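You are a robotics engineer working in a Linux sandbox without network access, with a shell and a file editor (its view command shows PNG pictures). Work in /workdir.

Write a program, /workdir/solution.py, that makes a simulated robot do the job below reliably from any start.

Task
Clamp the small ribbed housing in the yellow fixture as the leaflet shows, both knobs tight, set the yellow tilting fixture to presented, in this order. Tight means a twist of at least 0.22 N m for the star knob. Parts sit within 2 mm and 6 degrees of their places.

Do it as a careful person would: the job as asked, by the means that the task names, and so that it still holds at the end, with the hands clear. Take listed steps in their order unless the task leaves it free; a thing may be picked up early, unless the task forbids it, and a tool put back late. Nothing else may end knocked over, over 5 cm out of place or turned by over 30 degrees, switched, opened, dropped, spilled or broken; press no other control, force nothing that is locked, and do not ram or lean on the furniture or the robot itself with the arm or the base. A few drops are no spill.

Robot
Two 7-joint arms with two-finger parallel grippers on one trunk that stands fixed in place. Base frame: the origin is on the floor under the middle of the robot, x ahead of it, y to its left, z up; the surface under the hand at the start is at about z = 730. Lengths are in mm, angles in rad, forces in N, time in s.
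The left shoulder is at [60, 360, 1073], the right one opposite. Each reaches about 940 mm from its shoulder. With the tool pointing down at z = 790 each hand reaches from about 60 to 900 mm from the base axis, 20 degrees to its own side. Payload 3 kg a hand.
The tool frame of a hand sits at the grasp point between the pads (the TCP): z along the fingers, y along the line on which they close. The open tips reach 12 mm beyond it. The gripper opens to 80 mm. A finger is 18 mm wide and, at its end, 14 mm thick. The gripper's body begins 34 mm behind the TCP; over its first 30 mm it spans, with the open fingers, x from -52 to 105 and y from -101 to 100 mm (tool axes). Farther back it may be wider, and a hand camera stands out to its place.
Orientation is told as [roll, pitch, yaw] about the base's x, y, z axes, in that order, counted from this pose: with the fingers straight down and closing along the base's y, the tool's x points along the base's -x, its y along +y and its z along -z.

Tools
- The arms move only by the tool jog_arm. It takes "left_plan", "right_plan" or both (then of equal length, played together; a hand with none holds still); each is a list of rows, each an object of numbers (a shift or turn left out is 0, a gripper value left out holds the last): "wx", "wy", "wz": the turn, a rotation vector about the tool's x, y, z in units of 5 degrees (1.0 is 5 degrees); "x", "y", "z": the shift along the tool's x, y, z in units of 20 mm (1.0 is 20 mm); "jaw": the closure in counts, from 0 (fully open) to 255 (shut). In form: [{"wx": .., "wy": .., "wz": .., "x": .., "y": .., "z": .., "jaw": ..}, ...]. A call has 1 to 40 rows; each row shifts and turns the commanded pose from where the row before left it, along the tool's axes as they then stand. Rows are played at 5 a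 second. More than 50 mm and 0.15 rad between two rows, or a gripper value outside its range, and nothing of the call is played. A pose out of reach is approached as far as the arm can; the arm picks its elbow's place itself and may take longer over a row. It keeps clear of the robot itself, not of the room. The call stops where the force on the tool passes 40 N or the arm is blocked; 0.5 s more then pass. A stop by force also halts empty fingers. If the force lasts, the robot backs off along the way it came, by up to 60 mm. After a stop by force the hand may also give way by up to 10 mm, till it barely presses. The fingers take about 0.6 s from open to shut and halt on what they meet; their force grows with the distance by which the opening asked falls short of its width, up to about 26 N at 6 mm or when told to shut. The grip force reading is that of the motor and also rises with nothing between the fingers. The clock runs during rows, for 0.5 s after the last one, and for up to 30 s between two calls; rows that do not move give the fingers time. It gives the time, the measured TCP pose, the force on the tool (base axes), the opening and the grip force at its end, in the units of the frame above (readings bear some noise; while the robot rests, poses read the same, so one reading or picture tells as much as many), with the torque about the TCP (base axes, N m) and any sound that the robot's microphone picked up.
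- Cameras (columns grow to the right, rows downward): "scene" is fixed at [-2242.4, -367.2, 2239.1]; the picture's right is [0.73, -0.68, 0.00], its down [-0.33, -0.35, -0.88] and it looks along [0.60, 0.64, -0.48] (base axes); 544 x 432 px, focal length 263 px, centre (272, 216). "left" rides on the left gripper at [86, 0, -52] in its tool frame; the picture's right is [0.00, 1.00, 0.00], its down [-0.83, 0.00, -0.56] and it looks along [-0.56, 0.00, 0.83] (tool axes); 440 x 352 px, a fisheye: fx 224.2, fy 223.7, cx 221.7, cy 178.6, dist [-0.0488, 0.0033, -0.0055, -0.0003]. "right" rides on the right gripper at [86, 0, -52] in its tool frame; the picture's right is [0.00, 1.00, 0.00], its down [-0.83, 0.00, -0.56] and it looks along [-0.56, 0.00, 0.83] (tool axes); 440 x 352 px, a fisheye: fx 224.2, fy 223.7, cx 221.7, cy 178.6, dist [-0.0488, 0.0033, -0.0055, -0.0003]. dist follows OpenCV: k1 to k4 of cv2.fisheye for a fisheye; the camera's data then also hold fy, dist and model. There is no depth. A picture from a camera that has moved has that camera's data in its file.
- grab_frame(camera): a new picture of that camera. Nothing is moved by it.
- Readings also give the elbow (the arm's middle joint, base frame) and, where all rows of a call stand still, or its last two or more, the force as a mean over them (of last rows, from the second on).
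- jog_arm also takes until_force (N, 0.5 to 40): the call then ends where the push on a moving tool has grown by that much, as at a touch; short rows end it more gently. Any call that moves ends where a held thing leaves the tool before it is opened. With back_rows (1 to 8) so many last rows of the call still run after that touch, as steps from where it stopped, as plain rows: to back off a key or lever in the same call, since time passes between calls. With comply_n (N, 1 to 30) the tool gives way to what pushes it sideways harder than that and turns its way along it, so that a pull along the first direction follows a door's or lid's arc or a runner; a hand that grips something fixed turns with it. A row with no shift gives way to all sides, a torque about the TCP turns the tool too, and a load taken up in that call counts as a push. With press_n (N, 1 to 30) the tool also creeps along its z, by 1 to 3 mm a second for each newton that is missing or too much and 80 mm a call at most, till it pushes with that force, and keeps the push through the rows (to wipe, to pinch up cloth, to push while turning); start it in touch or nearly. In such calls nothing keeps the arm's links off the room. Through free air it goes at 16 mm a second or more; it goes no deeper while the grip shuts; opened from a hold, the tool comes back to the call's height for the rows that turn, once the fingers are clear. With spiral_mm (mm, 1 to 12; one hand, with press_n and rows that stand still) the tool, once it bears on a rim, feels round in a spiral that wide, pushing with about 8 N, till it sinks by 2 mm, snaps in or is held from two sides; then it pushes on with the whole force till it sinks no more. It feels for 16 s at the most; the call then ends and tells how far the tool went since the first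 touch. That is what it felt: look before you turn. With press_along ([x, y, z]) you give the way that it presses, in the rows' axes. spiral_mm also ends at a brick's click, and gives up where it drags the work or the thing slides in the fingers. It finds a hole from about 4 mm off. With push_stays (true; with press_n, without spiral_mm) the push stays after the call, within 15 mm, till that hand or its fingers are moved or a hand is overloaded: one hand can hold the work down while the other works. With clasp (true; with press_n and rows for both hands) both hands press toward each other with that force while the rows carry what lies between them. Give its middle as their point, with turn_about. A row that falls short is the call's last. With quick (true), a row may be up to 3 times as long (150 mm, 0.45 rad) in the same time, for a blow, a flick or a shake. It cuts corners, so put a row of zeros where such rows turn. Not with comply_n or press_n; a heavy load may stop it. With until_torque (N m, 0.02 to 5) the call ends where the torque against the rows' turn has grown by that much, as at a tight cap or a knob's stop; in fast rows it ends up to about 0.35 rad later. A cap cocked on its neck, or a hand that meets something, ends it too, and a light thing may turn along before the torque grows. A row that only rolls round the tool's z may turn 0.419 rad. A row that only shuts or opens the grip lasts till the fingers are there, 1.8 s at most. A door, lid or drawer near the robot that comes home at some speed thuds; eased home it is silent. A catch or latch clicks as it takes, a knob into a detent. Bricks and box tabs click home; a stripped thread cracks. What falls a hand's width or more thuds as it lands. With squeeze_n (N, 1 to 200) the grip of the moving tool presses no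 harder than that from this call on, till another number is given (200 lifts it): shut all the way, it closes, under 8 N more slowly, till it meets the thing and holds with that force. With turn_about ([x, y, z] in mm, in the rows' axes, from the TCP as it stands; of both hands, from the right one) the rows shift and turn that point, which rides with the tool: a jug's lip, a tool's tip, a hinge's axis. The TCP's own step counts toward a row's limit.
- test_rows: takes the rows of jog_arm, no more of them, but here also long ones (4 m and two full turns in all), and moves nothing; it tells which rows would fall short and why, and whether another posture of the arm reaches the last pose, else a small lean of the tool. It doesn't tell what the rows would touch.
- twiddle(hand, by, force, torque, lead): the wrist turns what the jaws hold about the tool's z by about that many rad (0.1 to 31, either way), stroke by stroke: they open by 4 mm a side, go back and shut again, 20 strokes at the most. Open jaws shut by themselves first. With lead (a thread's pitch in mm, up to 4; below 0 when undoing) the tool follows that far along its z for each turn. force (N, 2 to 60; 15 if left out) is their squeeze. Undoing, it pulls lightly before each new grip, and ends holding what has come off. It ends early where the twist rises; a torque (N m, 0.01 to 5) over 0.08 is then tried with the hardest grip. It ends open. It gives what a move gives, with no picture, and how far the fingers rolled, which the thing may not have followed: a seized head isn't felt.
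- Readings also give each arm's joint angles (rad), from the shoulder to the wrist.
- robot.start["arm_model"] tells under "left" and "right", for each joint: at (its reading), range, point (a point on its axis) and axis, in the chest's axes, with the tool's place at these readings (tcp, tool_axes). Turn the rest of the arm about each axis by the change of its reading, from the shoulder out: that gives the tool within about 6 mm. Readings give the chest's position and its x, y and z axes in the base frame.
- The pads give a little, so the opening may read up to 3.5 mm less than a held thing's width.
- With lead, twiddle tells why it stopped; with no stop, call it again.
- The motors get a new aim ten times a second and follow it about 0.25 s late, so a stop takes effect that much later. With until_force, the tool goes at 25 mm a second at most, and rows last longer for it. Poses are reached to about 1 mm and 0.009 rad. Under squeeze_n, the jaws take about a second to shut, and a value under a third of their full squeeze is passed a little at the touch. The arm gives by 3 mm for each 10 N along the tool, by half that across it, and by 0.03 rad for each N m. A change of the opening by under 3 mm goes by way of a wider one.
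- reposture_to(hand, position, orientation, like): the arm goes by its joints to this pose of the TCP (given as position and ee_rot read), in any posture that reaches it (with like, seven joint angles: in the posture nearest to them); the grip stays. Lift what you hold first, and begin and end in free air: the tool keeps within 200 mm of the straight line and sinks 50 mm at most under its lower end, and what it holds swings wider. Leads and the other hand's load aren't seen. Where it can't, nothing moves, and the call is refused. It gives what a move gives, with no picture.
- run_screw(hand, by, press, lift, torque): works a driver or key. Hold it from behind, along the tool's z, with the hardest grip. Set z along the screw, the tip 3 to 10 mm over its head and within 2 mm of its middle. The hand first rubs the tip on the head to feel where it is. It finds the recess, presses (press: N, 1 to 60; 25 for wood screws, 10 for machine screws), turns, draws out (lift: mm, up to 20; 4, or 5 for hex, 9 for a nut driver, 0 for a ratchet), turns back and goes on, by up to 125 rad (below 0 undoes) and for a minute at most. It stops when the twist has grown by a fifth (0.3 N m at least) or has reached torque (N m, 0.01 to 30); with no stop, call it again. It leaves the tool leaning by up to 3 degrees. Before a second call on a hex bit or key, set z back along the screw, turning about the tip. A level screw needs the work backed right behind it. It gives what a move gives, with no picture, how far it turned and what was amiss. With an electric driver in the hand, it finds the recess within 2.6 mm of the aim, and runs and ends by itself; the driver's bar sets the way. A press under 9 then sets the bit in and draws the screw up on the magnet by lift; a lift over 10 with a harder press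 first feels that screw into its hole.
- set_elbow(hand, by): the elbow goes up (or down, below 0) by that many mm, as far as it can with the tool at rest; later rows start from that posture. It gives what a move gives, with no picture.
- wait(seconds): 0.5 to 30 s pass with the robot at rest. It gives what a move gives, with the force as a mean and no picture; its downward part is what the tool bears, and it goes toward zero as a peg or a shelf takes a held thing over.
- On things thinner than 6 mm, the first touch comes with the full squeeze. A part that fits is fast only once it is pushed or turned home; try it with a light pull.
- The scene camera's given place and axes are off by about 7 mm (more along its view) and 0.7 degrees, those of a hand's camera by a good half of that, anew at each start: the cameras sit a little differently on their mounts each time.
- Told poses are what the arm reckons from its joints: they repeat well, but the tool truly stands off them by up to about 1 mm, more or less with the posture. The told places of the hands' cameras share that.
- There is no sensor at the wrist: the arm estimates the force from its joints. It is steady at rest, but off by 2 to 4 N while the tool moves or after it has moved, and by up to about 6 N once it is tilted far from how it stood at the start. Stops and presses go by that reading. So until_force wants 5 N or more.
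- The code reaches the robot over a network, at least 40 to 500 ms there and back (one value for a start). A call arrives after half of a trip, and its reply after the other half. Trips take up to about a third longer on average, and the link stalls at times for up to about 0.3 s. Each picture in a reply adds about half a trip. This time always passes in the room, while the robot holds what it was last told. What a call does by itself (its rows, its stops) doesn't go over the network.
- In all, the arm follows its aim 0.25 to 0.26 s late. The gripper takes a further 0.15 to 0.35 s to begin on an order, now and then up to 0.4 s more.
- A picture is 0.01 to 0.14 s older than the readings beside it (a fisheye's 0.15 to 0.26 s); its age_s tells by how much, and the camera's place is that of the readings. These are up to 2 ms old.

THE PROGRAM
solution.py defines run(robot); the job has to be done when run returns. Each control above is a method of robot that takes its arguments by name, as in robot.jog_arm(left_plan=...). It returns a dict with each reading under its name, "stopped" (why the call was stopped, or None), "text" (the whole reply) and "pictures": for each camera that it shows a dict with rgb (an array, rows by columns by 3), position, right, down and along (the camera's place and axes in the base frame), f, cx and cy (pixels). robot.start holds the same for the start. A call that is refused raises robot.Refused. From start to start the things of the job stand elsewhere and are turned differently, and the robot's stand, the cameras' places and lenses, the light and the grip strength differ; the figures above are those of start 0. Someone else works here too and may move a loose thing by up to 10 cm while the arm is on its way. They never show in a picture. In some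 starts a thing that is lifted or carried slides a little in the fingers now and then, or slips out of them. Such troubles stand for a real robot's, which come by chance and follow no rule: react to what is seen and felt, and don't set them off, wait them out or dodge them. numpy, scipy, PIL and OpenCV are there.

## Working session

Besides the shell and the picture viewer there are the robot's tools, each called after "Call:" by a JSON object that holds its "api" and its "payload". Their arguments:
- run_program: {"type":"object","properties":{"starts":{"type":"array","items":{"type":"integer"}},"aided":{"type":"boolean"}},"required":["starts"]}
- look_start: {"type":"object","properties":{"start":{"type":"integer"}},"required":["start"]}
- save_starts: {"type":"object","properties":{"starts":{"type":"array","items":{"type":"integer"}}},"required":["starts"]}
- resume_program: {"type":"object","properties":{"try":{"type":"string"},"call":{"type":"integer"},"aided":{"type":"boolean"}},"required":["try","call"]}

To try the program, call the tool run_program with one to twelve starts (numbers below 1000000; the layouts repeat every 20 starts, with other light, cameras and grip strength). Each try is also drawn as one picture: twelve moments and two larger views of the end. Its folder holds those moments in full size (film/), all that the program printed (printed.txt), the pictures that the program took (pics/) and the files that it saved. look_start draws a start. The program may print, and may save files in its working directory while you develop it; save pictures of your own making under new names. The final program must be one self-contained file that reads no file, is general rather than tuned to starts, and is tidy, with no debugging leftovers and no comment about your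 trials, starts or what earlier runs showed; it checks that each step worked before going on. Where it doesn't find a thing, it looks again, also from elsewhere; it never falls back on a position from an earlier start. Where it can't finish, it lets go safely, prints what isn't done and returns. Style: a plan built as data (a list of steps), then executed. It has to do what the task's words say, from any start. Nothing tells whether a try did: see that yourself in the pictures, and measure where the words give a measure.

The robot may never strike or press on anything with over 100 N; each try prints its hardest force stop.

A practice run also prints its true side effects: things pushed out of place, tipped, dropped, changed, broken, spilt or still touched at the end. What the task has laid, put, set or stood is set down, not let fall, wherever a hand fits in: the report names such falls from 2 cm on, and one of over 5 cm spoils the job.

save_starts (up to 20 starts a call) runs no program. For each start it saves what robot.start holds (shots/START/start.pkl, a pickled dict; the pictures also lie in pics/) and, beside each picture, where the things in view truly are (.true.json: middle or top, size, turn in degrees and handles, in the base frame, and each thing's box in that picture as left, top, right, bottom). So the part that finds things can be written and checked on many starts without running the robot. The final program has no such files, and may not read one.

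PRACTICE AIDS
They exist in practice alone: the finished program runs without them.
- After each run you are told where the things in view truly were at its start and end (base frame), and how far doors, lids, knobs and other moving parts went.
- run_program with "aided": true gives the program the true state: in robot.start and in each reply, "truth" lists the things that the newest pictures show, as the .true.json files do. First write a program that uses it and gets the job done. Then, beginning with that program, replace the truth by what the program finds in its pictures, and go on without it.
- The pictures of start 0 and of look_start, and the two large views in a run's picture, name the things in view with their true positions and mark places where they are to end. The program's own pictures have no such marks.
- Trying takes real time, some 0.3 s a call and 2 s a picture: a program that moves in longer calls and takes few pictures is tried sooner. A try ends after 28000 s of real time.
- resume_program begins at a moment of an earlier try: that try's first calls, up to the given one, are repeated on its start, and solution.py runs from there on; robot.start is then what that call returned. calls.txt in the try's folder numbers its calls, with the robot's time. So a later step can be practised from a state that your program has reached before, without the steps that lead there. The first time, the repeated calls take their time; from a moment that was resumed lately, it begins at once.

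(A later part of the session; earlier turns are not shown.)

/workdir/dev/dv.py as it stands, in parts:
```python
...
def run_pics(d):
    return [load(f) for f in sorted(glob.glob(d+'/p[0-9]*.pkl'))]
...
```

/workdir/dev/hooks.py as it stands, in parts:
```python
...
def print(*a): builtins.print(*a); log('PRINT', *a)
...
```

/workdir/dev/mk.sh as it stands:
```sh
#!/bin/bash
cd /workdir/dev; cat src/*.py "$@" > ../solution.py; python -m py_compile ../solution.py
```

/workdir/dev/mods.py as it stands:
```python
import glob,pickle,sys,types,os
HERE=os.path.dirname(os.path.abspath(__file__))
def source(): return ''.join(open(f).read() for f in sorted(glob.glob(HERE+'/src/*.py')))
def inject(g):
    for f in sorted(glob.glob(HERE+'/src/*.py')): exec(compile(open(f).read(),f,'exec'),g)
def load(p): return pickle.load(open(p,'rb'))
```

```bash
cd /workdir/dev; cat src/90_plan.py hooks.py res.py ed.py; sed -n 1,60p t28.py
```

```text
# ---------------------------------------------------------------- the plan

Step = namedtuple("Step", "text action arguments", defaults=[()])
TRIES = 6

PLAN = [
    Step("find the fixture", Job.find_fixture),
    Step("look over the table", Job.survey),
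    Step("set the housing on its pins", Job.install, [ON_PINS]),
    Step("lay the left strap", Job.install, [LEFT_STRAP]),
    Step("lay the right strap", Job.install, [RIGHT_STRAP]),
    Step("put on the left knob", Job.install, [LEFT_KNOB]),
    Step("run the left knob down", Job.run_down, [LEFT_KNOB]),
    Step("put on the right knob", Job.install, [RIGHT_KNOB]),
    Step("run the right knob down", Job.run_down, [RIGHT_KNOB]),
    Step("tighten the right knob", Job.tighten, [RIGHT_KNOB]),
    Step("tighten the left knob", Job.tighten, [LEFT_KNOB]),
    Step("try the right knob again", Job.tighten, [RIGHT_KNOB]),
    Step("tilt the fixture to presented", Job.present),
    Step("take the hands away", Job.park),
]


def run(robot):
    job = Job(robot)
    for number, step in enumerate(PLAN):
        for _ in range(TRIES):
            if succeeds(step.action, job, *step.arguments):
                break
            for _ in range(TRIES):
                if succeeds(job.recover):
                    break
        else:
            succeeds(job.park)
            print("Not done:", "; ".join(step.text for step in PLAN[number:]))
            return
    print("Done: the housing is clamped and the fixture is presented.")


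import pickle, time, builtins
_n = [0]; TAG = ['v', None]; _log = open('log.txt', 'w'); _T = [0, 0]
np.set_printoptions(precision=2, suppress=True, linewidth=200)
def log(*a): _log.write(f'[{_T[1]} {_T[0]:.0f}s] ' + ' '.join(map(str, a)) + '\n'); _log.flush()
def print(*a): builtins.print(*a); log('PRINT', *a)
def _p(T): return f'{np.round(T[:3,3]).astype(int).tolist()}y{yaw_of(T):.0f}'
def _tp(T): return f'{np.round(T[:3,3]).astype(int).tolist()}y{yaw_of(T@POINTING_DOWN):.0f}t{180-lean_of(T):.0f}'
_T0 = {}; LIMIT = [950]
_call = Arm.call
def _c(self, control, **a):
    r = _call(self, control, **a); _T[0] = r.get('t', _T[0]); _T[1] += 1
    if _T[0] and _T[0] - _T0.setdefault('t', _T[0]) > LIMIT[0]: log('ABORT'); raise SystemExit('time limit')
    if r.get('stopped'): log('  stop', self.side, r['stopped'].split(':')[-1][:34], np.round(self.read('position')).tolist(), 'F', self.read('contact_force'), 'T', self.read('torque'), 'w', self.width)
    for line in r['text'].splitlines():
        if not line.startswith(('left', 'right', 'chest', 'head', 't:', 'stopped', 'truth')) and control != 'grab_frame': log('  TEXT', line[:150])
    return r
Arm.call = _c
_cf = Arm.could_follow
def _c2(self, poses):
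    _T[1] += 1; r = _cf(self, poses)
    if not r: log('  cannot follow', self.side, [_tp(p) for p in poses[:5]])
    return r
Arm.could_follow = _c2
_look = Arm.look
def _save(self):
    view = _look(self); rep = self.reading
    pic = dict(rep['pictures'][self.side], side=self.side, width=self.width, truth=rep.get('truth'), tag=TAG[0], note=TAG[1], mount=self.mount, t=rep['t'], fixture=JOB[0].bench.fixture, held=JOB[0].load and JOB[0].load.held, kind=JOB[0].load and JOB[0].load.thing.kind.name, seated={k: t.pose for k, t in JOB[0].bench.seated.items()}, leaflets=JOB[0].bench.leaflets)
    pickle.dump(pic, open(f'p{_n[0]:03d}.pkl', 'wb')); view.name = _n[0]; _n[0] += 1
    log('  pic', view.name, TAG[0], self.side, _tp(self.pose))
    return view
Arm.look = _save
JOB = []
_init = Job.__init__
def _i(self, robot): _init(self, robot); JOB.append(self)
Job.__init__ = _i
def _wrap(owner, name, after=None, before=None, tag=True):
    f = owner[name] if isinstance(owner, dict) else getattr(owner, name)
    def g(*a, **k):
        old = TAG[0]
        if tag: TAG[0] = name
        if before: log(name, before(*a, **k))
        t0 = time.process_time()
        try: r = f(*a, **k)
        finally: TAG[0] = old
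        if after: log('  ' + name, after(r, *a, **k), f'({time.process_time()-t0:.1f})' if time.process_time() - t0 > 1 else '')
        return r
    if isinstance(owner, dict): owner[name] = g
    else:
        setattr(owner, name, g)
        for i, s in enumerate(PLAN):
            if s.action is f: PLAN[i] = s._replace(action=g)
G = globals()
def _k(kind): return kind.name + str([k is kind for k in KINDS].index(True))
def _carry(c, *a):
    if c is None: return 'None'
    g = c.grasp
    return f"{_k(g.thing.kind)} {_p(g.thing.pose)} {g.arm.side} {_tp(g.thing.pose@inverse(g.held))} {tuple(g.grip)} open {g.opening} -> {'seat' if c.seated else 'drag' if len(c.trail) else 'stage'} {_p(c.destination)} cost {c.cost:.1f}"
_wrap(G, 'easiest_carry', _carry, tag=False)
_wrap(G, 'fit_in_hand', lambda r, *a: f'{r[1].values} sup {r[1].support:.2f} n {r[1].count}', tag=False)
_fn = fit_near; _best = []
def fit_near(v, e, *a, **k):
    r = _fn(v, e, *a, **k)
    if e is KNOB.edges and TAG[0] == 'sits':
        _best.append(r)
        if len(_best) < 6: return r
        b = max(_best, key=lambda r: r[1].support); _best.clear()
    else: b = r
    log(f"  fit_near {'fixture' if e is FIXTURE_EDGES else 'part'} {b[1].values} sup {b[1].support:.2f} n {b[1].count}")
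    return r
_wrap(G, 'fit_cameras', lambda r, *a: f'{r[0][:3,3]} {turn_of(r[0])} F {r[1][:3,3]} {yaw_of(r[1]):.2f} sup {r[2]:.2f}', tag=False)
_wrap(G, 'spot_leaflets', lambda r, *a: [_p(l) for l in r], tag=False)
_wrap(Bench, 'notice', lambda r, b, *a: ' '.join(t.kind.name[0] + _p(t.pose) for t in b.loose), tag=False)
_wrap(Arm, 'feel', lambda r, *a, **k: f'left {r:.1f}', tag=False)
_wrap(G, 'identify', lambda r, *a: r and (_k(r.kind), _p(r.pose)), tag=False)
_wrap(G, 'strangers', lambda r, *a: [s[:2].round().tolist() for s in r], tag=False)
_wrap(G, 'tilt_seen', lambda r, *a: r, tag=False)
_wrap(Arm, 'set_jaws', lambda r, a, w: f'{w:.0f} -> {r}', tag=False) if False else None
_wrap(Job, 'free_yaws', lambda r, *a: (r[0].side, *r[1:]), tag=False)
_wrap(Job, 'wind', lambda r, j, seat, *a: f'{r} turns {j.turns[seat.name]:.2f} {a}', tag=False)
for _name in ('install', 'run_down', 'tighten'): _wrap(Job, _name, before=lambda j, s, *a: s.name)
for _name in ('survey', 'look_for', 'approach', 'drag', 'take', 'lay_down', 'aim', 'insert', 'sits', 'examine', 'lay_aside', 'present', 'recover'):
    if hasattr(Job, _name): _wrap(Job, _name, before=lambda *a, **k: '')
"""python res.py RUN PIC FIRST_STEP LAST_STEP [extra code file] -> solution.py resuming with that picture's state"""
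from dv import *
import sys,subprocess
pics=run_pics('../runs/'+sys.argv[1])[:int(sys.argv[2])+1]; p=pics[-1]
mounts={q['side']:q['mount'].tolist() for q in pics}
extra=open(sys.argv[5]).read() if len(sys.argv)>5 else 'def prelude(job): pass\n'
code=f'''
{extra}
_init2 = Job.__init__
def _i2(self, robot):
    _init2(self, robot); b = self.bench
    b.fixture = np.array({p['fixture'].tolist()}); b.leaflets = [np.array(l) for l in {[l.tolist() for l in p['leaflets']]}]
    b.seated = {{k: Thing(HOUSING if 'hous' in k else STRAP if 'strap' in k else KNOB, np.array(T)) for k, T in { {k:T.tolist() for k,T in p['seated'].items()} }.items()}}
    for arm in self.arms: arm.mount = np.array({mounts}[arm.side]); self.calibrated.add(arm); arm.look()
    self.rounds = 1
    prelude(self)
Job.__init__ = _i2
PLAN[:] = PLAN[{sys.argv[3]}:{sys.argv[4]}]
'''
open('/tmp/res_hook.py','w').write(code); subprocess.run(['./mk.sh','hooks.py','/tmp/res_hook.py'])
def sub(f,a,b,c=1):
    f='/workdir/dev/'+f; s=open(f).read(); assert a in s,(f,a); open(f,'w').write(s.replace(a,b,c))
def cut(f,a,b,new):
    f='/workdir/dev/'+f; s=open(f).read(); i=s.index(a); j=s.index(b,i) if b else len(s); open(f,'w').write(s[:i]+new+s[j:])
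from layouts import *
from t17 import Fake
import sys
K={k.name:k for k in (HOUSING,STRAP,KNOB)}
def desc(c):
    g=c.grasp; T=tool_pose(g)
    return f"{g.arm.side[0]}{turn_of(flat(0,0,0,-yaw_of(T@POINTING_DOWN))@T@POINTING_DOWN)[1]:.0f}{'' if c.seated else 'S'}{'D'+str(np.round(c.destination[:2,3]-g.thing.pose[:2,3]).astype(int).tolist()) if len(c.trail) else '' if g.grip.square else 'x'}:{c.cost:.1f}"
def routed(c,b,seat):
    g=c.grasp; arm=g.arm; T=tool_pose(g); out=''
    if route(arm,PARKING[arm.side],raised(T,HOVER),np.vstack([hand_balls(80),hand_balls(round(g.opening))]),b.boxes()) is None: out+='!in'
    if not len(c.trail):
        balls=np.vstack([hand_balls(g.grip.width)]+[x.balls(11) for x in placed(g.thing.kind.boxes,g.held)])
        D=c.destination@inverse(g.held)
        if route(arm,raised(T,HOVER),raised(D,seat.lead+16 if c.seated else HOVER),balls,b.boxes(without=g.thing)) is None: out+='!carry'
        if route(arm,raised(D,HOVER),PARKING[arm.side],hand_balls(round(release_width(g.grip.width))),b.boxes(without=g.thing)) is None: out+='!out'
    return out
def simulate(F,L,loose,seats=(ON_PINS,LEFT_STRAP,RIGHT_STRAP,LEFT_KNOB,RIGHT_KNOB)):
    arms=[Arm(Fake(),s) for s in SHOULDERS]; b=Bench(); b.fixture,b.leaflets,b.loose=F,L,loose; out=[]
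    for seat in seats:
      for hop in range(4):
        c=easiest_carry(arms,b,seat)
        if c is None: out.append('NONE'); break
        out.append(desc(c)+routed(c,b,seat)); b.forget(c.grasp.thing)
        if c.seated: break
        b.loose.append(Thing(seat.kind,flat(*c.destination[:2,3],TABLE,yaw_of(c.destination))))
      b.seated[seat.name]=Thing(seat.kind,F@flat(*seat.place,-90))
    return out
if __name__=='__main__':
  for s,(F,L,T) in enumerate(load('layouts.pkl')):
    if len(sys.argv)>1 and str(s) not in sys.argv[1:]: continue
    t0=time.time(); print(s,*simulate(F,L,[Thing(K[n],p) for n,p in T]),round(time.time()-t0,1),flush=True)
```

```bash
cd /workdir/dev; ./mk.sh hooks.py
```

```text
(no output)
```

Call:
{"api": "run_program", "payload": {"starts": [51,53], "aided": true}}

```text
start 51: the program ran to its end; ended at 707 s after 391 calls; force stops 0; side effects: none; picture: runs/035_start51/film.png
truly, at the start (base frame, mm): small ribbed housing middle [636.0, 367.0, 752.0], turned -75.0 degrees; clamp strap middle [806.0, 435.0, 735.0], turned 27.0 degrees; clamp strap middle [472.0, 177.0, 735.0], turned 53.0 degrees; star knob middle [500.0, 70.0, 740.0], turned -34.0 degrees; star knob middle [536.0, -136.0, 740.0], turned -39.0 degrees; yellow tilting fixture middle [681.0, 68.0, 795.0], turned to -0.0 degrees (shut 0.0, open 40.0); oil seal middle [638.0, -353.0, 736.0], turned -90.0 degrees; wide bore plug middle [723.0, -353.0, 738.0], turned -90.0 degrees
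truly, at the end (base frame, mm): small ribbed housing middle [669.0, 82.0, 809.0], turned -90.0 degrees; clamp strap middle [652.0, 2.0, 830.0], turned -91.0 degrees; clamp strap middle [651.0, 162.0, 829.0], turned -91.0 degrees; star knob middle [642.0, 162.0, 841.0], turned -151.0 degrees; star knob middle [642.0, 2.0, 841.0], turned 19.0 degrees; yellow tilting fixture middle [683.0, 68.0, 798.0], turned to 39.9 degrees (shut 0.0, open 40.0); oil seal middle [638.0, -353.0, 736.0], turned -90.0 degrees
truly, parts that move: yellow tilting fixture turns from 0 (shut) to 40 (open) degrees: -0 at the start, -0 to 39.9 on the way, 39.9 at the end
  trouble: the left hand closed to 0 mm on the strap
  trouble: something slipped from the left hand
Done: the housing is clamped and the fixture is presented.

start 53: the program ran to its end; ended at 823 s after 367 calls; force stops 0; side effects: none; picture: runs/035_start53/film.png
truly, at the start (base frame, mm): small ribbed housing middle [571.0, 356.0, 752.0], turned 25.0 degrees; clamp strap middle [451.0, 365.0, 735.0], turned 43.0 degrees; clamp strap middle [350.0, 127.0, 735.0], turned 78.0 degrees; star knob middle [402.0, -148.0, 740.0], turned 103.0 degrees; star knob middle [692.0, -94.0, 740.0], turned -15.0 degrees; yellow tilting fixture middle [581.0, 68.0, 795.0], turned to -0.0 degrees (shut 0.0, open 40.0); oil seal middle [538.0, -353.0, 736.0], turned -90.0 degrees; wide bore plug middle [623.0, -353.0, 738.0], turned -90.0 degrees
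truly, at the end (base frame, mm): small ribbed housing middle [569.0, 82.0, 809.0], turned -90.0 degrees; clamp strap middle [551.0, 162.0, 829.0], turned -90.0 degrees; clamp strap middle [552.0, 2.0, 830.0], turned 90.0 degrees; star knob middle [542.0, 162.0, 841.0], turned 86.0 degrees; star knob middle [542.0, 2.0, 841.0], turned -39.0 degrees; yellow tilting fixture middle [583.0, 68.0, 798.0], turned to 40.0 degrees (shut 0.0, open 40.0); oil seal middle [538.0, -353.0, 736.0], turned -90.0 degrees; wide bore plug middle [623.0, -353.0, 738.0], turned -90.0 degrees
truly, parts that move: yellow tilting fixture turns from 0 (shut) to 40 (open) degrees: -0 at the start, -0 to 40 on the way, 40 at the end
Done: the housing is clamped and the fixture is presented.
```

View /workdir/runs/035_start51/film.png

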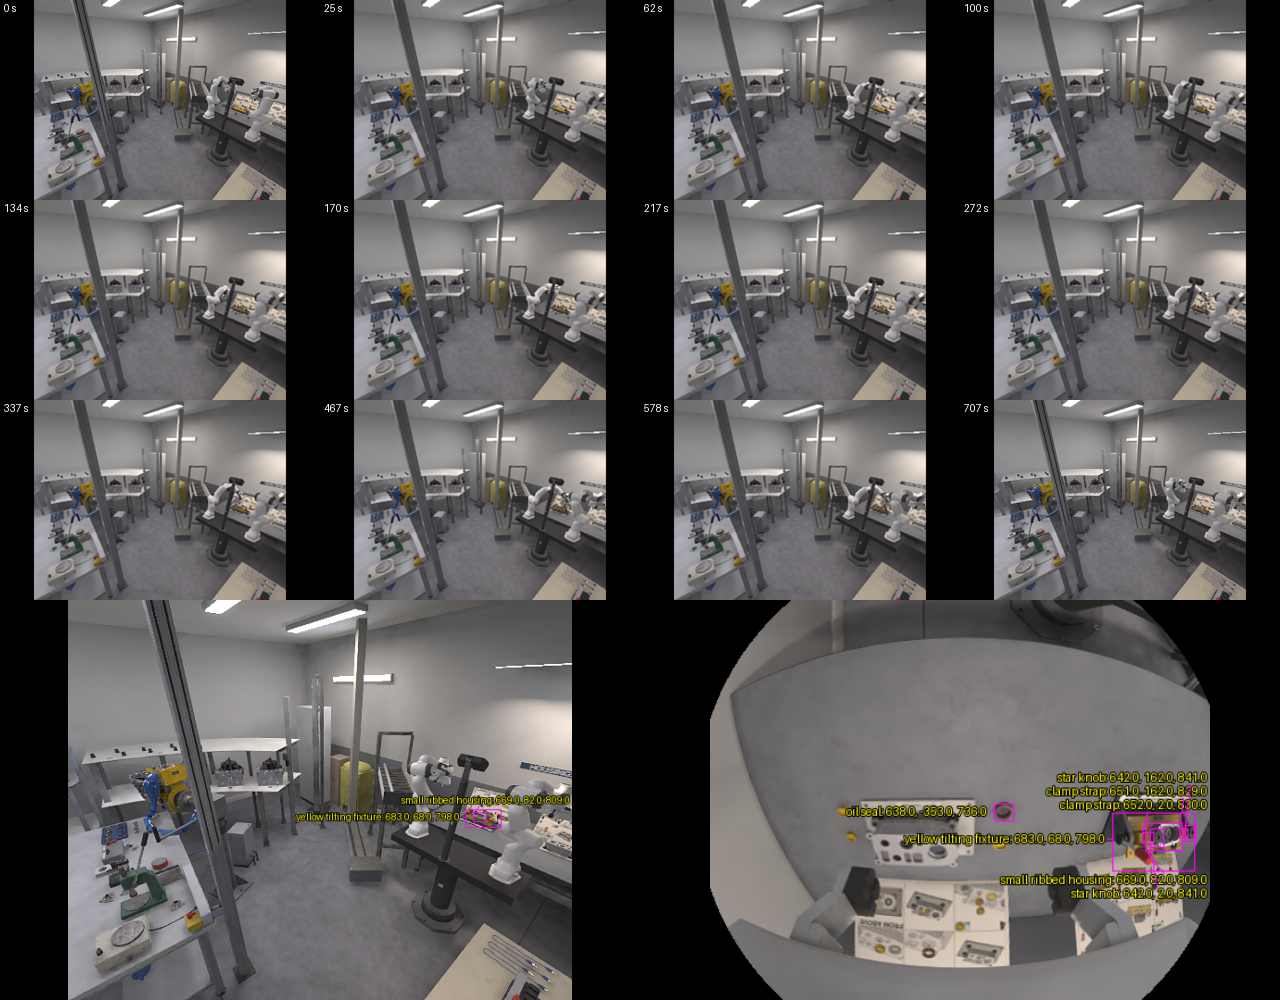

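```bash
cd /workdir/runs; grep -v "  pic" 035_start51/log.txt | cut -c1-190 | head -230
```

```text
[0 0s]   spot_leaflets ['[807, 59, 730]y8'] 
[0 0s] survey 
[17 19s]   fit_cameras [ 0.37  0.77 -5.97] [-0.09 -0.25 -0.13] F [677.86  83.47 730.27] 0.15 sup 0.82 (1.2)
[34 41s]   fit_cameras [ 1.46 -0.03 -0.81] [-0.25  0.58 -0.32] F [677.17  83.66 730.25] -0.00 sup 0.82 (1.3)
[34 41s]   spot_leaflets ['[809, 59, 730]y7', '[877, -525, 730]y0'] (1.5)
[34 41s]   notice h[635, 369, 730]y-75 s[472, 179, 730]y54 s[806, 437, 730]y29 k[500, 71, 730]y25 k[537, -135, 730]y22 (18.2)
[34 41s] install the housing
[34 41s]   easiest_carry housing0 [635, 369, 730]y-75 left [635, 369, 768]y-75t0 (0, 0, 55, True) open 79 -> seat [677, 84, 790]y-90 cost 0.6 
[34 41s] approach 
[37 65s]   notice h[635, 368, 730]y-76 s[472, 179, 730]y54 s[806, 437, 730]y29 k[500, 71, 730]y25 k[537, -135, 730]y22 
[37 65s] take 
[39 70s]   feel left 0.0 
[41 74s] insert 
[43 75s]   fit_in_hand [ 0.82 -0.29 -0.1  -0.23 -0.63  0.15] sup 0.58 n 421 
[47 80s] aim 
[49 82s]   fit_in_hand [ 0.11  0.04 -0.09 -0.01  0.13 -0.06] sup 0.59 n 421 
[49 82s]   fit_near fixture [ 0.01 -0.15 -0.53 -0.04  0.11  0.03] sup 0.74 n 92
[52 84s]   fit_in_hand [ 0.06  0.05 -0.07 -0.02  0.02 -0.03] sup 0.61 n 421 
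[52 84s]   fit_near fixture [ 0.11 -0.49 -0.39 -0.03  0.   -0.01] sup 0.60 n 87
[54 88s]   stop left  the force on the tool changed by  [678.0, 81.0, 828.0] F [0.8 0.9 1.9] T [ 0.11 -0.05 -0.22] w 54.2
[55 89s]   stop left  the force on the tool changed by  [678.0, 81.0, 829.0] F [0.1 1.5 1.6] T [ 0.05 -0.12 -0.22] w 54.2
[55 89s]   feel left 5.7 
[57 93s] sits 
[58 93s]   fit_near fixture [ 0.13 -0.17 -0.32 -0.02  0.09 -0.02] sup 0.71 n 252
[58 93s]   fit_near part [ 0.47  0.11  0.55 -0.03 -0.54 -0.02] sup 0.64 n 416
[58 93s] install the left strap
[58 93s]   easiest_carry strap1 [472, 179, 730]y54 left [472, 179, 744]y54t0 (0, 0, 22, True) open 46 -> seat [677, 164, 834]y-90 cost 0.2 
[58 93s] approach 
[62 100s]   notice s[472, 179, 730]y54 s[806, 437, 730]y29 k[498, 72, 730]y26 k[537, -135, 730]y22 
[62 100s] take 
[64 105s]   feel left 0.0 
[66 108s] insert 
[68 109s]   fit_in_hand [-0.21 -0.18  0.   -0.    0.18  0.12] sup 0.79 n 112 
[71 116s] aim 
[73 117s]   fit_in_hand [ 0.07 -0.07  0.01  0.09 -0.05  0.63] sup 0.64 n 115 
[73 117s]   fit_near fixture [-0.04 -0.42  0.05  0.01  0.03  0.02] sup 0.76 n 178
[76 119s]   fit_in_hand [-0.06  0.08 -0.   -0.01 -0.31 -0.59] sup 0.69 n 116 
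[76 119s]   fit_near fixture [-0.13 -0.23 -0.07 -0.01  0.04  0.01] sup 0.77 n 164
[78 123s]   stop left  the force on the tool changed by  [678.0, 162.0, 848.0] F [0.2 0.9 2.9] T [-0.05 -0.1  -0.06] w 21.4
[79 124s]   stop left  the force on the tool changed by  [678.0, 162.0, 848.0] F [0.8 0.9 3.4] T [ 0.05 -0.01 -0.05] w 21.4
[79 124s]   feel left 5.0 
[81 127s] sits 
[82 127s]   fit_near fixture [ 0.3  -0.46 -0.01  0.01  0.04  0.01] sup 0.79 n 231
[82 127s]   fit_near part [-0.73 -0.06 -0.21  0.08  0.93  0.54] sup 0.71 n 106
[82 127s] install the right strap
[82 127s]   easiest_carry strap1 [806, 437, 730]y29 left [806, 437, 744]y29t0 (0, 0, 22, True) open 46 -> seat [677, 4, 834]y-90 cost 0.1 
[82 127s] approach 
[86 134s]   notice s[806, 437, 730]y27 k[498, 72, 730]y26 k[537, -135, 730]y22 
[86 134s] take 
[88 138s]   feel left 0.0 
[89 140s] PRINT   trouble: the left hand closed to 0 mm on the strap
[89 140s] recover 
[89 140s] look_for 
[97 149s] examine 
[97 149s]   strangers [[852.0, 347.0], [920.0, 277.0], [832.0, 289.0]] 
[110 170s]   identify ('strap1', '[851, 349, 730]y36') 
[110 170s] install the right strap
[110 170s]   easiest_carry strap1 [851, 349, 730]y36 left [850, 350, 745]y-54t10 (0, 270, 59, False) open 80.0 -> stage [397, 4, 730]y30 cost 8.3 
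[110 170s] approach 
[115 179s]   notice s[851, 349, 730]y36 k[498, 72, 730]y26 k[537, -135, 730]y22 
[115 179s] take 
[117 184s]   feel left 0.0 
[119 188s]   stop left  the held thing left the tool; the [852.0, 348.0, 803.0] F [1.1 2.  3.3] T [ 0.01  0.   -0.1 ] w 0.0
[119 188s] PRINT   trouble: something slipped from the left hand
[119 188s] recover 
[119 188s] look_for 
[126 196s] examine 
[126 196s]   strangers [[857.0, 345.0], [935.0, 191.0], [825.0, 293.0]] 
[139 218s]   identify ('strap1', '[853, 347, 730]y43') 
[139 218s] install the right strap
[139 218s]   easiest_carry strap1 [853, 347, 730]y43 left [853, 348, 745]y-47t10 (0, 270, 59, False) open 80.0 -> stage [397, 4, 730]y30 cost 8.3 
[139 218s] approach 
[144 227s]   notice s[853, 346, 730]y43 k[498, 72, 730]y26 k[537, -135, 730]y22 
[144 227s] take 
[146 232s]   feel left 0.0 
[148 236s] lay_down 
[153 246s]   stop left  the force on the tool changed by  [398.0, 4.0, 746.0] F [1.2 1.4 3.5] T [-0.07  0.08 -0.25] w 57.3
[154 247s]   stop left  the force on the tool changed by  [398.0, 4.0, 746.0] F [1.4 0.7 2.9] T [ 0.01  0.09 -0.26] w 57.3
[154 247s]   feel left 9.0 
[157 250s]   notice s[398, 4, 730]y30 k[500, 72, 730]y24 k[537, -135, 730]y22 
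[157 250s]   easiest_carry strap1 [398, 4, 730]y30 left [398, 4, 744]y30t0 (0, 0, 22, True) open 46 -> seat [677, 4, 834]y-90 cost 0.1 
[157 250s] approach 
[161 257s]   notice s[398, 5, 730]y30 k[499, 72, 730]y25 k[535, -134, 730]y22 
[161 257s] take 
[163 261s]   feel left 0.0 
[165 265s] insert 
[167 266s]   fit_in_hand [-0.01 -0.12 -0.01 -0.22 -0.08 -0.58] sup 0.79 n 112 
[170 272s] aim 
[172 273s]   fit_in_hand [ 0.19 -0.03 -0.01  0.05  0.18  0.28] sup 0.76 n 112 
[172 273s]   fit_near fixture [ 0.01  0.01 -0.24  0.01  0.11 -0.08] sup 0.70 n 179
[175 275s]   fit_in_hand [ 0.    0.01 -0.01 -0.06  0.   -0.16] sup 0.76 n 112 
[175 275s]   fit_near fixture [ 0.32  0.03 -0.31  0.01  0.11 -0.13] sup 0.70 n 174
[177 280s]   stop left  the force on the tool changed by  [678.0, 2.0, 848.0] F [ 1.1 -0.3  1.6] T [-0.01  0.02 -0.1 ] w 21.4
[178 281s]   stop left  the force on the tool changed by  [679.0, 1.0, 848.0] F [ 1.4 -0.6  0.9] T [ 0.16  0.03 -0.01] w 21.4
[178 281s]   feel left 5.4 
[180 284s] sits 
[181 284s]   fit_near fixture [ 0.1   0.18 -0.16 -0.01  0.02  0.01] sup 0.71 n 183
[181 284s]   fit_near part [ 0.63  0.58  0.17 -0.08 -0.15 -1.  ] sup 0.59 n 122
[181 284s] install the left knob
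[181 284s]   easiest_carry knob2 [499, 72, 730]y25 left [499, 72, 752]y65t0 (0, 40, 34, True) open 58 -> seat [677, 164, 851]y-60 cost 0.0 (2.5)
[181 284s] approach 
[185 294s]   notice k[499, 72, 730]y26 k[535, -134, 730]y22 
[185 294s] take 
[187 299s]   feel left 0.0 
[189 302s] insert 
[191 303s]   fit_in_hand [-0.34 -0.22 -0.02 -0.42 -0.66 -0.75] sup 0.60 n 159 
[194 308s] aim 
[196 310s]   fit_in_hand [ 1.51  0.11  0.01  0.35 -0.57  1.77] sup 0.59 n 155 
[196 310s]   fit_near fixture [-0.08 -0.01 -0.08  0.    0.    0.1 ] sup 0.90 n 307
[199 312s]   fit_in_hand [ 0.04  0.09  0.01  0.25 -0.3   1.53] sup 0.58 n 155 
[199 312s]   fit_near fixture [-0.06 -0.03 -0.07 -0.02  0.    0.08] sup 0.90 n 307
[201 315s]   stop left  the force on the tool changed by  [678.0, 162.0, 874.0] F [ 1.8 -0.7  1.8] T [ 0.15 -0.02 -0.19] w 32.4
[202 316s]   stop left  the force on the tool changed by  [678.0, 162.0, 874.0] F [ 0.4 -0.4  2.6] T [-0.02  0.2  -0.18] w 32.4
[202 316s]   feel left 6.6 
[204 320s] sits 
[205 320s]   fit_near fixture [ 0.08  0.07 -0.18  0.01 -0.04  0.06] sup 0.91 n 314
[205 320s]   fit_near part [ 0.31 -0.17  0.16  0.27 -0.13  1.25] sup 0.71 n 156
[205 320s] run_down the left knob
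[205 320s] install the left knob
[205 320s]   free_yaws ('left', np.float64(-167.5), np.float64(42.5)) 
[209 324s]   fit_near fixture [-0.25 -0.32  0.07  0.02  0.05 -0.05] sup 0.89 n 209
[210 327s]   feel left 0.0 
[242 412s]   wind False turns 5.30 (5.3, 0.35, 20) 
[242 412s] install the right knob
[242 412s]   easiest_carry knob2 [535, -134, 730]y22 right [535, -134, 752]y-58t0 (0, 280, 34, True) open 58 -> seat [677, 4, 851]y135 cost 0.1 (1.3)
[242 412s] approach 
[248 421s]   notice k[536, -134, 730]y21 
[248 421s] take 
[250 426s]   feel left 0.0 
[252 430s] insert 
[254 431s]   fit_in_hand [-0.47  0.97  1.59 -0.28 -1.23 -0.53] sup 0.66 n 162 
[257 437s] aim 
[259 438s]   fit_in_hand [ 0.11  0.09 -0.    0.06 -0.09 -0.74] sup 0.64 n 160 
[259 438s]   fit_near fixture [ 0.41 -0.18 -0.13  0.05 -0.1   0.12] sup 0.87 n 319
[262 440s]   fit_in_hand [-0.16 -0.09  0.   -0.15  0.14  0.09] sup 0.65 n 161 
[262 440s]   fit_near fixture [ 0.31 -0.08 -0.09  0.06 -0.09  0.13] sup 0.88 n 313
[264 443s]   stop right  the force on the tool changed by  [678.0, 3.0, 874.0] F [0.1 0.1 0.7] T [ 0.05 -0.08  0.17] w 32.4
[265 444s]   stop right  the force on the tool changed by  [678.0, 3.0, 874.0] F [-0.3 -0.2  0.1] T [ 0.11 -0.15  0.17] w 32.4
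[265 444s]   feel left 5.1 
[267 448s] sits 
[268 448s]   fit_near fixture [ 0.6  -0.15 -0.19  0.03 -0.08  0.12] sup 0.87 n 321
[268 448s]   fit_near part [ 0.17  0.2  -0.17 -0.    0.   -0.52] sup 0.61 n 153
[268 448s] run_down the right knob
[268 448s] install the right knob
[268 448s]   free_yaws ('left', np.float64(-125.0), np.float64(5.0)) 
[274 457s]   fit_near fixture [-0.09 -0.16  0.62  0.04  0.08  0.03] sup 0.88 n 307
[275 459s]   feel left 0.0 
[322 568s]   wind False turns 5.30 (5.3, 0.35, 20) 
[322 568s] tighten the right knob
[322 568s]   free_yaws ('left', np.float64(-125.0), np.float64(5.0)) 
[326 573s]   fit_near fixture [ 0.09  0.12  0.68  0.03  0.09 -0.02] sup 0.88 n 307
[327 575s]   feel left 0.0 
[336 607s]   stop left  the torque grew by the amount ask [678.0, 2.0, 867.0] F [0.  1.1 1. ] T [-0.1  -0.39 -0.42] w 32.4
[339 612s]   stop left  the torque grew by the amount ask [678.0, 2.0, 868.0] F [-2.2  2.7  1.9] T [-0.08 -0.32 -0.34] w 32.4
[341 616s]   wind True turns 6.16 (np.float64(7.8), 0.48, 4) 
[341 616s]   free_yaws ('left', np.float64(-125.0), np.float64(5.0)) 
[341 616s] sits 
[342 616s]   fit_near fixture [-0.01 -0.02  0.5   0.04  0.07 -0.02] sup 0.91 n 308
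[342 616s]   fit_near part [-0.77 -0.03 -0.17  0.12 -0.48 -4.3 ] sup 0.58 n 155
[342 616s] tighten the left knob
[342 616s]   free_yaws ('left', np.float64(-167.5), np.float64(42.5)) 
[346 620s]   fit_near fixture [ 0.13 -0.18 -0.06  0.    0.05 -0.03] sup 0.89 n 208
[347 622s]   feel left 0.0 
[354 650s]   stop left  the torque grew by the amount ask [678.0, 162.0, 866.0] F [-0.6  0.7  2.5] T [ 0.06 -0.25 -0.15] w 32.4
[357 656s]   stop left  the torque grew by the amount ask [678.0, 162.0, 867.0] F [ 2.7 -0.7  2.2] T [ 0.01 -0.14 -0.43] w 32.4
[359 659s]   wind True turns 6.13 (np.float64(7.8), 0.48, 4) 
[359 659s]   free_yaws ('left', np.float64(-167.5), np.float64(42.5)) 
[359 659s] sits 
[360 659s]   fit_near fixture [-0.13  0.19 -0.37  0.05  0.03  0.01] sup 0.84 n 269
[360 659s]   fit_near part [-0.24 -0.25 -0.23  0.05  0.09  1.96] sup 0.68 n 156
[360 659s] tighten the right knob
[360 659s]   free_yaws ('left', np.float64(-125.0), np.float64(5.0)) 
[364 663s]   fit_near fixture [ 0.06 -0.01  0.71  0.03  0.09  0.08] sup 0.88 n 307
[365 665s]   feel left 0.0 
[368 669s]   stop left  the torque grew by the amount ask [678.0, 2.0, 866.0] F [-1.  -0.8  4.2] T [ 0.18 -0.32 -0.3 ] w 32.4
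[370 672s]   wind True turns 6.18 (np.float64(8.660612287560646), 0.48, 4) 
[370 672s]   free_yaws ('left', np.float64(-125.0), np.float64(5.0)) 
[370 672s] sits 
[371 672s]   fit_near fixture [ 0.22 -0.01  0.52  0.03  0.03  0.  ] sup 0.92 n 308
[371 672s]   fit_near part [-0.52 -0.04 -0.24 -0.16 -0.17  4.52] sup 0.57 n 156
[371 672s] present 
[376 685s]   feel left 0.0 
[378 690s]   TEXT heard: click
[379 692s]   stop right  the force on the tool changed by  [641.0, -70.0, 896.0] F [ 0.5  0.1 -0.9] T [0.2  0.09 0.07] w 21.8
[389 702s]   tilt_seen 38.888906888087355 
[391 707s] PRINT Done: the housing is clamped and the fixture is presented.
```

```bash
cd /workdir/runs; grep -v "  pic" 035_start53/log.txt | grep -v "fit_near\|fit_in_hand\|feel left\|  stop" | cut -c1-190 | head -120; sed -n 205,245p 035_start51/calls.txt | cut -c1-200; ls -la --time-style=full-iso 035_start51/log.txt 035_start53/log.txt 029_start4[1-5]/log.txt; for r in 029_start4[1-5]; do tail -1 $r/log.txt; done
```

```text
[0 0s]   spot_leaflets ['[710, 174, 730]y9'] 
[0 0s] survey 
[17 22s]   fit_cameras [ 0.95 -0.32  2.37] [-0.3   0.04 -0.15] F [578.27  81.15 730.31] 0.05 sup 0.83 (1.2)
[34 48s]   fit_cameras [-2.37  0.14 -3.57] [-0.23  0.25  0.03] F [578.65  82.9  730.01] -0.02 sup 0.84 (1.1)
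[34 48s]   spot_leaflets ['[711, 175, 730]y9', '[776, -528, 730]y0'] (1.4)
[34 48s]   notice h[572, 357, 730]y24 s[452, 367, 730]y44 s[350, 127, 730]y80 k[693, -92, 730]y46 k[403, -150, 730]y43 (19.4)
[34 48s] install the housing
[34 48s]   easiest_carry housing0 [572, 357, 730]y24 left [572, 357, 768]y24t0 (0, 0, 55, True) open 79 -> seat [579, 83, 790]y-90 cost 0.6 
[34 48s] approach 
[37 76s]   notice h[572, 357, 730]y25 s[451, 366, 730]y43 s[350, 127, 730]y80 k[693, -92, 730]y46 k[403, -150, 730]y43 
[37 76s] take 
[41 85s] insert 
[47 95s] aim 
[57 108s] sits 
[58 108s] install the left strap
[58 108s]   easiest_carry strap1 [451, 366, 730]y43 left [451, 366, 744]y43t0 (0, 0, 22, True) open 46 -> seat [579, 163, 834]y-90 cost 0.2 
[58 108s] approach 
[63 117s]   notice s[452, 366, 730]y43 s[350, 127, 730]y80 k[693, -92, 730]y46 k[403, -150, 730]y43 
[63 117s] take 
[67 126s] insert 
[72 134s] aim 
[82 148s] sits 
[83 148s] install the right strap
[83 148s]   easiest_carry strap1 [350, 127, 730]y80 left [350, 127, 744]y-100t0 (0, 180, 22, True) open 46 -> seat [579, 3, 834]y90 cost 0.1 
[83 148s] approach 
[87 154s]   notice s[350, 128, 730]y78 k[693, -92, 730]y46 k[403, -150, 730]y43 
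[87 154s] take 
[91 162s] insert 
[96 168s] aim 
[106 182s] sits 
[107 182s] install the left knob
[107 182s]   easiest_carry knob2 [403, -150, 730]y43 left [403, -150, 752]y-37t0 (0, 280, 34, True) open 58 -> seat [579, 163, 851]y60 cost 0.4 (2.1)
[107 182s] approach 
[111 189s]   notice k[401, -147, 730]y43 k[693, -92, 730]y46 
[111 189s] take 
[115 198s] insert 
[120 204s] aim 
[130 217s] sits 
[131 217s] run_down the left knob
[131 217s] install the left knob
[131 217s]   free_yaws ('left', np.float64(-172.5), np.float64(37.5)) 
[168 318s]   wind False turns 5.30 (5.3, 0.35, 20) 
[168 318s] install the right knob
[168 318s]   easiest_carry knob2 [693, -92, 730]y46 right [694, -92, 752]y16t15 (0, 330, 34, True) open 58 -> seat [579, 3, 851]y75 cost 1.5 
[168 318s] approach 
[175 329s]   notice k[693, -95, 730]y46 
[175 329s] take 
[179 338s] insert 
[185 345s] aim 
[195 358s] sits 
[196 358s] run_down the right knob
[196 358s] install the right knob
[196 358s]   free_yaws ('left', np.float64(-125.0), np.float64(5.0)) 
[250 487s]   wind False turns 5.30 (5.3, 0.35, 20) 
[250 487s] tighten the right knob
[250 487s]   free_yaws ('left', np.float64(-125.0), np.float64(5.0)) 
[275 576s]   wind True turns 7.12 (np.float64(7.8), 0.48, 4) 
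[275 576s]   free_yaws ('left', np.float64(-125.0), np.float64(5.0)) 
[275 576s] sits 
[276 576s] tighten the left knob
[276 576s]   free_yaws ('left', np.float64(-172.5), np.float64(37.5)) 
[304 688s]   wind False turns 7.80 (np.float64(7.8), 0.48, 4) 
[304 688s]   free_yaws ('left', np.float64(-172.5), np.float64(37.5)) 
[326 731s]   wind True turns 7.96 (np.float64(10.3), 0.36, 4) 
[326 731s]   free_yaws ('left', np.float64(-172.5), np.float64(37.5)) 
[326 731s] sits 
[327 731s] tighten the right knob
[327 731s]   free_yaws ('left', np.float64(-125.0), np.float64(5.0)) 
[346 784s]   wind True turns 7.94 (np.float64(9.622468388363188), 0.48, 4) 
[346 784s]   free_yaws ('left', np.float64(-125.0), np.float64(5.0)) 
[346 784s] sits 
[347 784s] present 
[354 803s]   TEXT heard: click
[365 817s]   tilt_seen 38.850934548930454 
[367 823s] PRINT Done: the housing is clamped and the fixture is presented.
205 319.7 s grab_frame
206 320.1 s test_rows
207 321.3 s jog_arm
208 324.1 s jog_arm
209 324.2 s grab_frame
210 326.6 s jog_arm
211 327.8 s jog_arm
212 329.4 s jog_arm
213 332.5 s jog_arm
214 336.8 s jog_arm
215 338.4 s jog_arm
216 341.4 s jog_arm
217 345.2 s jog_arm
218 346.9 s jog_arm
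219 349.9 s jog_arm
220 353.8 s jog_arm
221 355.5 s jog_arm
222 358.6 s jog_arm
223 362.4 s jog_arm
224 364.0 s jog_arm
225 367.1 s jog_arm
226 370.9 s jog_arm
227 373.0 s jog_arm
228 376.1 s jog_arm
229 379.7 s jog_arm
230 381.3 s jog_arm
231 384.3 s jog_arm
232 388.2 s jog_arm
233 390.3 s jog_arm
234 393.4 s jog_arm
235 397.2 s jog_arm
236 398.8 s jog_arm
237 401.9 s jog_arm
238 405.7 s jog_arm
239 407.4 s jog_arm
240 408.4 s jog_arm
241 410.0 s jog_arm
242 411.6 s jog_arm
243 413.1 s test_rows
244 416.4 s jog_arm
245 416.5 s test_rows
-rw-r--r-- 1 agent agent 13855 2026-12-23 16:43:07.750046808 +0000 029_start41/log.txt
-rw-r--r-- 1 agent agent 15557 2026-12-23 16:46:57.982947455 +0000 029_start42/log.txt
-rw-r--r-- 1 agent agent 13604 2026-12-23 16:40:50.170041005 +0000 029_start43/log.txt
-rw-r--r-- 1 agent agent 12697 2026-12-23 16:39:53.106038598 +0000 029_start44/log.txt
-rw-r--r-- 1 agent agent 13167 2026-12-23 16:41:53.898043693 +0000 029_start45/log.txt
-rw-r--r-- 1 agent agent 14704 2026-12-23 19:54:15.379476840 +0000 035_start51/log.txt
-rw-r--r-- 1 agent agent 12787 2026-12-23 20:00:17.751492124 +0000 035_start53/log.txt
[340 747s] PRINT Done: the housing is clamped and the fixture is presented.
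[388 851s] PRINT Done: the housing is clamped and the fixture is presented.
[328 648s] PRINT Done: the housing is clamped and the fixture is presented.
[315 565s] PRINT Done: the housing is clamped and the fixture is presented.
[331 673s] PRINT Done: the housing is clamped and the fixture is presented.
```

```bash
cd /workdir/runs; grep -v "  pic" 035_start53/log.txt | sed -n '/tighten the right knob/,$p' | cut -c1-170; for d in 035_start51 035_start53 029_start40 029_start41 029_start44 029_start52 029_start56; do echo $d $(stat -c %y $d/p000.pkl | cut -c12-19) $(stat -c %y $d/log.txt| cut -c12-19) $(stat -c %w $d/log.txt| cut -c12-19); done; ls 035_start51
```

```text
[250 487s] tighten the right knob
[250 487s]   free_yaws ('left', np.float64(-125.0), np.float64(5.0)) 
[254 492s]   fit_near fixture [-0.06 -0.07  0.4   0.03  0.03  0.01] sup 0.88 n 307
[255 495s]   feel left 0.0 
[273 572s]   stop left  the torque grew by the amount ask [578.0, 2.0, 869.0] F [0.2 1.2 1.3] T [-0.22 -0.01 -0.01] w 32.9
[275 576s]   wind True turns 7.12 (np.float64(7.8), 0.48, 4) 
[275 576s]   free_yaws ('left', np.float64(-125.0), np.float64(5.0)) 
[275 576s] sits 
[276 576s]   fit_near fixture [-0.05  0.05  0.23  0.03 -0.02 -0.  ] sup 0.92 n 313
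[276 576s]   fit_near part [-0.6   0.34 -0.22 -0.01 -0.15 -0.14] sup 0.57 n 157
[276 576s] tighten the left knob
[276 576s]   free_yaws ('left', np.float64(-172.5), np.float64(37.5)) 
[280 581s]   fit_near fixture [-0.   -0.02 -0.24  0.01  0.01  0.  ] sup 0.90 n 232
[281 584s]   feel left 0.0 
[292 637s]   stop left  the torque grew by the amount ask [578.0, 162.0, 868.0] F [0.7 0.  0.3] T [-0.14 -0.03 -0.01] w 32.9
[295 644s]   stop left  the torque grew by the amount ask [578.0, 162.0, 868.0] F [0.7 1.3 0.1] T [-0.33  0.14  0.05] w 32.9
[304 688s]   wind False turns 7.80 (np.float64(7.8), 0.48, 4) 
[304 688s]   free_yaws ('left', np.float64(-172.5), np.float64(37.5)) 
[308 695s]   fit_near fixture [ 0.09  0.04 -0.3   0.    0.01 -0.03] sup 0.90 n 229
[309 698s]   feel left 0.0 
[312 703s]   stop left  the torque grew by the amount ask [578.0, 162.0, 866.0] F [1.4 0.2 1.7] T [ 0.2   0.06 -0.13] w 32.9
[315 709s]   stop left  the torque grew by the amount ask [577.0, 162.0, 866.0] F [2.  1.4 0.1] T [-0.08  0.1  -0.08] w 32.9
[318 715s]   stop left  the torque grew by the amount ask [577.0, 162.0, 866.0] F [1.8 1.9 1. ] T [-0.16  0.17 -0.15] w 32.9
[321 721s]   stop left  the torque grew by the amount ask [577.0, 162.0, 866.0] F [2.1 0.1 2.7] T [ 0.01  0.27 -0.1 ] w 32.9
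[324 727s]   stop left  the torque grew by the amount ask [578.0, 162.0, 866.0] F [ 2.1 -0.1  1. ] T [0.11 0.25 0.  ] w 32.9
[326 731s]   wind True turns 7.96 (np.float64(10.3), 0.36, 4) 
[326 731s]   free_yaws ('left', np.float64(-172.5), np.float64(37.5)) 
[326 731s] sits 
[327 731s]   fit_near fixture [ 0.12  0.22 -0.68  0.06 -0.02  0.06] sup 0.91 n 294
[327 731s]   fit_near part [-0.18 -0.3  -0.19 -0.07 -0.04  4.64] sup 0.62 n 156
[327 731s] tighten the right knob
[327 731s]   free_yaws ('left', np.float64(-125.0), np.float64(5.0)) 
[331 736s]   fit_near fixture [-0.22  0.3   0.44  0.04  0.04  0.03] sup 0.88 n 307
[332 738s]   feel left 0.0 
[338 760s]   stop left  the torque grew by the amount ask [577.0, 2.0, 866.0] F [0.8 1.  0.4] T [-0.22  0.08 -0.07] w 33.1
[344 780s]   stop left  the torque grew by the amount ask [578.0, 2.0, 867.0] F [ 1.6 -1.   2.8] T [-0.22  0.2  -0.03] w 32.9
[346 784s]   wind True turns 7.94 (np.float64(9.622468388363188), 0.48, 4) 
[346 784s]   free_yaws ('left', np.float64(-125.0), np.float64(5.0)) 
[346 784s] sits 
[347 784s]   fit_near fixture [ 0.21  0.02  0.22  0.02  0.01 -0.01] sup 0.92 n 308
[347 784s]   fit_near part [-0.66  0.41 -0.3  -0.27 -0.17 -1.16] sup 0.60 n 158
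[347 784s] present 
[352 797s]   feel left 0.0 
[354 803s]   TEXT heard: click
[365 817s]   tilt_seen 38.850934548930454 
[367 823s] PRINT Done: the housing is clamped and the fixture is presented.
035_start51 19:32:30 19:54:15 19:32:21
035_start53 19:32:32 20:00:17 19:32:21
029_start40 16:20:41 16:26:55 16:20:26
029_start41 16:19:21 16:43:07 16:19:09
029_start44 16:19:59 16:39:53 16:19:48
029_start52 16:19:18 16:30:57 16:19:09
029_start56 16:19:58 16:26:20 16:19:46
calls.txt
film
film.png
log.txt
p000.pkl
p001.pkl
p002.pkl
p003.pkl
p004.pkl
p005.pkl
p006.pkl
p007.pkl
p008.pkl
p009.pkl
p010.pkl
p011.pkl
p012.pkl
p013.pkl
p014.pkl
p015.pkl
p016.pkl
p017.pkl
p018.pkl
p019.pkl
p020.pkl
p021.pkl
p022.pkl
p023.pkl
p024.pkl
p025.pkl
p026.pkl
p027.pkl
p028.pkl
p029.pkl
p030.pkl
p031.pkl
p032.pkl
p033.pkl
p034.pkl
p035.pkl
p036.pkl
p037.pkl
p038.pkl
p039.pkl
p040.pkl
p041.pkl
p042.pkl
p043.pkl
p044.pkl
p045.pkl
p046.pkl
p047.pkl
p048.pkl
p049.pkl
p050.pkl
p051.pkl
p052.pkl
p053.pkl
p054.pkl
p055.pkl
p056.pkl
p057.pkl
p058.pkl
pics
printed.txt
solution.py
```

```bash
cd /workdir/dev; cat dv.py | head -40; cat > t31.py <<'E'
from dv import *
import sys
for r in sys.argv[1:]:
    print(r)
    for i,p in enumerate(run_pics('../runs/'+r)):
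        if p['tag'] in('run_down','tighten','sits') and p['truth']:
            ks=[t for t in (p['truth'] if isinstance(p['truth'],list) else p['truth'].get('things',[])) if 'knob' in t['name']]
            print(i,p['tag'],round(p['t']),[( [round(v,1) for v in k['middle']],k.get('turn')) for k in ks if k['middle'][2]>800])
E
python - <<'E'
import pickle
p=pickle.load(open('/workdir/runs/035_start53/p045.pkl','rb')); print(p['truth'])
E
```

```text
from mods import *
inject(globals())
import time,json
np.set_printoptions(precision=2,suppress=True,linewidth=160)
def area(o): return 0.5*np.sum(o[:,0]*np.roll(o[:,1],-1)-o[:,1]*np.roll(o[:,0],-1))
def show(v,gain=110): return np.clip(v.rgb[...,::-1]*gain,0,255).astype(np.uint8)
def dots(im,uv,col=(0,0,255),r=6):
    for u in uv: cv2.circle(im,tuple(np.round(np.asarray(u)*8).astype(int)),r,col,-1,cv2.LINE_AA,3)
    return im
def draw(v,items,sc=2,gain=110):
    im=cv2.resize(show(v,gain),None,fx=sc,fy=sc,interpolation=cv2.INTER_CUBIC)
    for k,(e,T) in enumerate(items): dots(im,(v.project(apply(T,e.points))+.5)*sc-.5,[(0,0,255),(0,255,0),(255,128,0)][k%3])
    return im
def crop(v,T,e,size=300,gain=110,more=()):
    uv=v.project(apply(T,e.points)); c=(uv.min(0)+uv.max(0))/2; r=max(np.ptp(uv,axis=0).max()*0.65,20); sc=size/2/r
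    M=np.array([[sc,0,size/2-sc*c[0]],[0,sc,size/2-sc*c[1]]])
    im=cv2.warpAffine(show(v,gain),M,(size,size),flags=cv2.INTER_CUBIC)
    for e2,T2 in more: dots(im,v.project(apply(T2,e2.points))@M[:,:2].T+M[:,2],(0,255,0),5)
    return dots(im,uv@M[:,:2].T+M[:,2],r=5)
def ortho(v,T,z,xr,yr,res):
    ch=Chart(xr,yr,res); im=v.colours(v.project(apply(T,ch.points(z))))
    return im.transpose(1,0,2)
def label(im,s): cv2.putText(im,s,(3,13),0,0.42,(0,255,255),1); return im
def sheet(ims,cols,out='a.png'):
    ims=list(ims)
    while len(ims)%cols: ims.append(np.zeros_like(ims[0]))
    cv2.imwrite(out,np.vstack([np.hstack(ims[i:i+cols]) for i in range(0,len(ims),cols)]))
TKINDS={'small ribbed housing':HOUSING,'clamp strap':STRAP,'star knob':KNOB}
def true_pose(t): return flat(t['centre'][0],t['centre'][1],t['foot_top_z'][0],t['yaw'])
def run_pics(d):
    return [load(f) for f in sorted(glob.glob(d+'/p[0-9]*.pkl'))]
def all_truth(pics):
    seen={}
    for p in pics:
        for t in p['truth'] or []: seen[(t['name'],tuple(t['centre']))]=t
    return list(seen.values())
def true_fixture(pics):
    t=[t for t in all_truth(pics) if 'pivot' in t][0]; return flat(*t['pivot'][:2],730)
def calibrated(d):
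    pics=run_pics(d); arms={s:types.SimpleNamespace(mount=np.eye(4),side=s) for s in ('left','right')}
[{'name': 'small ribbed housing', 'centre': [569.0, 82.0, 809.0], 'size': [122.0, 57.0, 44.0], 'yaw': -90.0, 'tilt': 40, 'foot_top_z': [773.0, 844.0]}, {'name': 'clamp strap', 'centre': [551.0, 162.0, 829.0], 'size': [58.0, 22.0, 10.0], 'yaw': -90.0, 'tilt': 40, 'foot_top_z': [818.0, 840.0]}, {'name': 'clamp strap', 'centre': [552.0, 2.0, 830.0], 'size': [58.0, 22.0, 10.0], 'yaw': 90.0, 'tilt': 40, 'foot_top_z': [819.0, 841.0]}, {'name': 'star knob', 'centre': [542.0, 162.0, 841.0], 'size': [34.0, 34.0, 21.0], 'yaw': 86.0, 'tilt': 40, 'foot_top_z': [821.0, 861.0]}, {'name': 'star knob', 'centre': [542.0, 2.0, 841.0], 'size': [34.0, 34.0, 21.0], 'yaw': -39.0, 'tilt': 40, 'foot_top_z': [818.0, 864.0]}, {'name': 'yellow tilting fixture', 'centre': [583.0, 68.0, 798.0], 'handles': [[545.0, -71.0, 888.0]], 'moves': 'turns', 'axis': [0.0, -1.0, 0.0], 'pivot': [578.0, 82.0, 798.0], 'now': 40.0, 'shut_open': [0.0, 40.0]}, {'name': 'leaflet', 'centre': [803.0, 187.0, 863.0], 'size': [420.0, 193.0, 265.0], 'yaw': -81.0, 'tilt': 0, 'foot_top_z': [730.0, 995.0]}]
```

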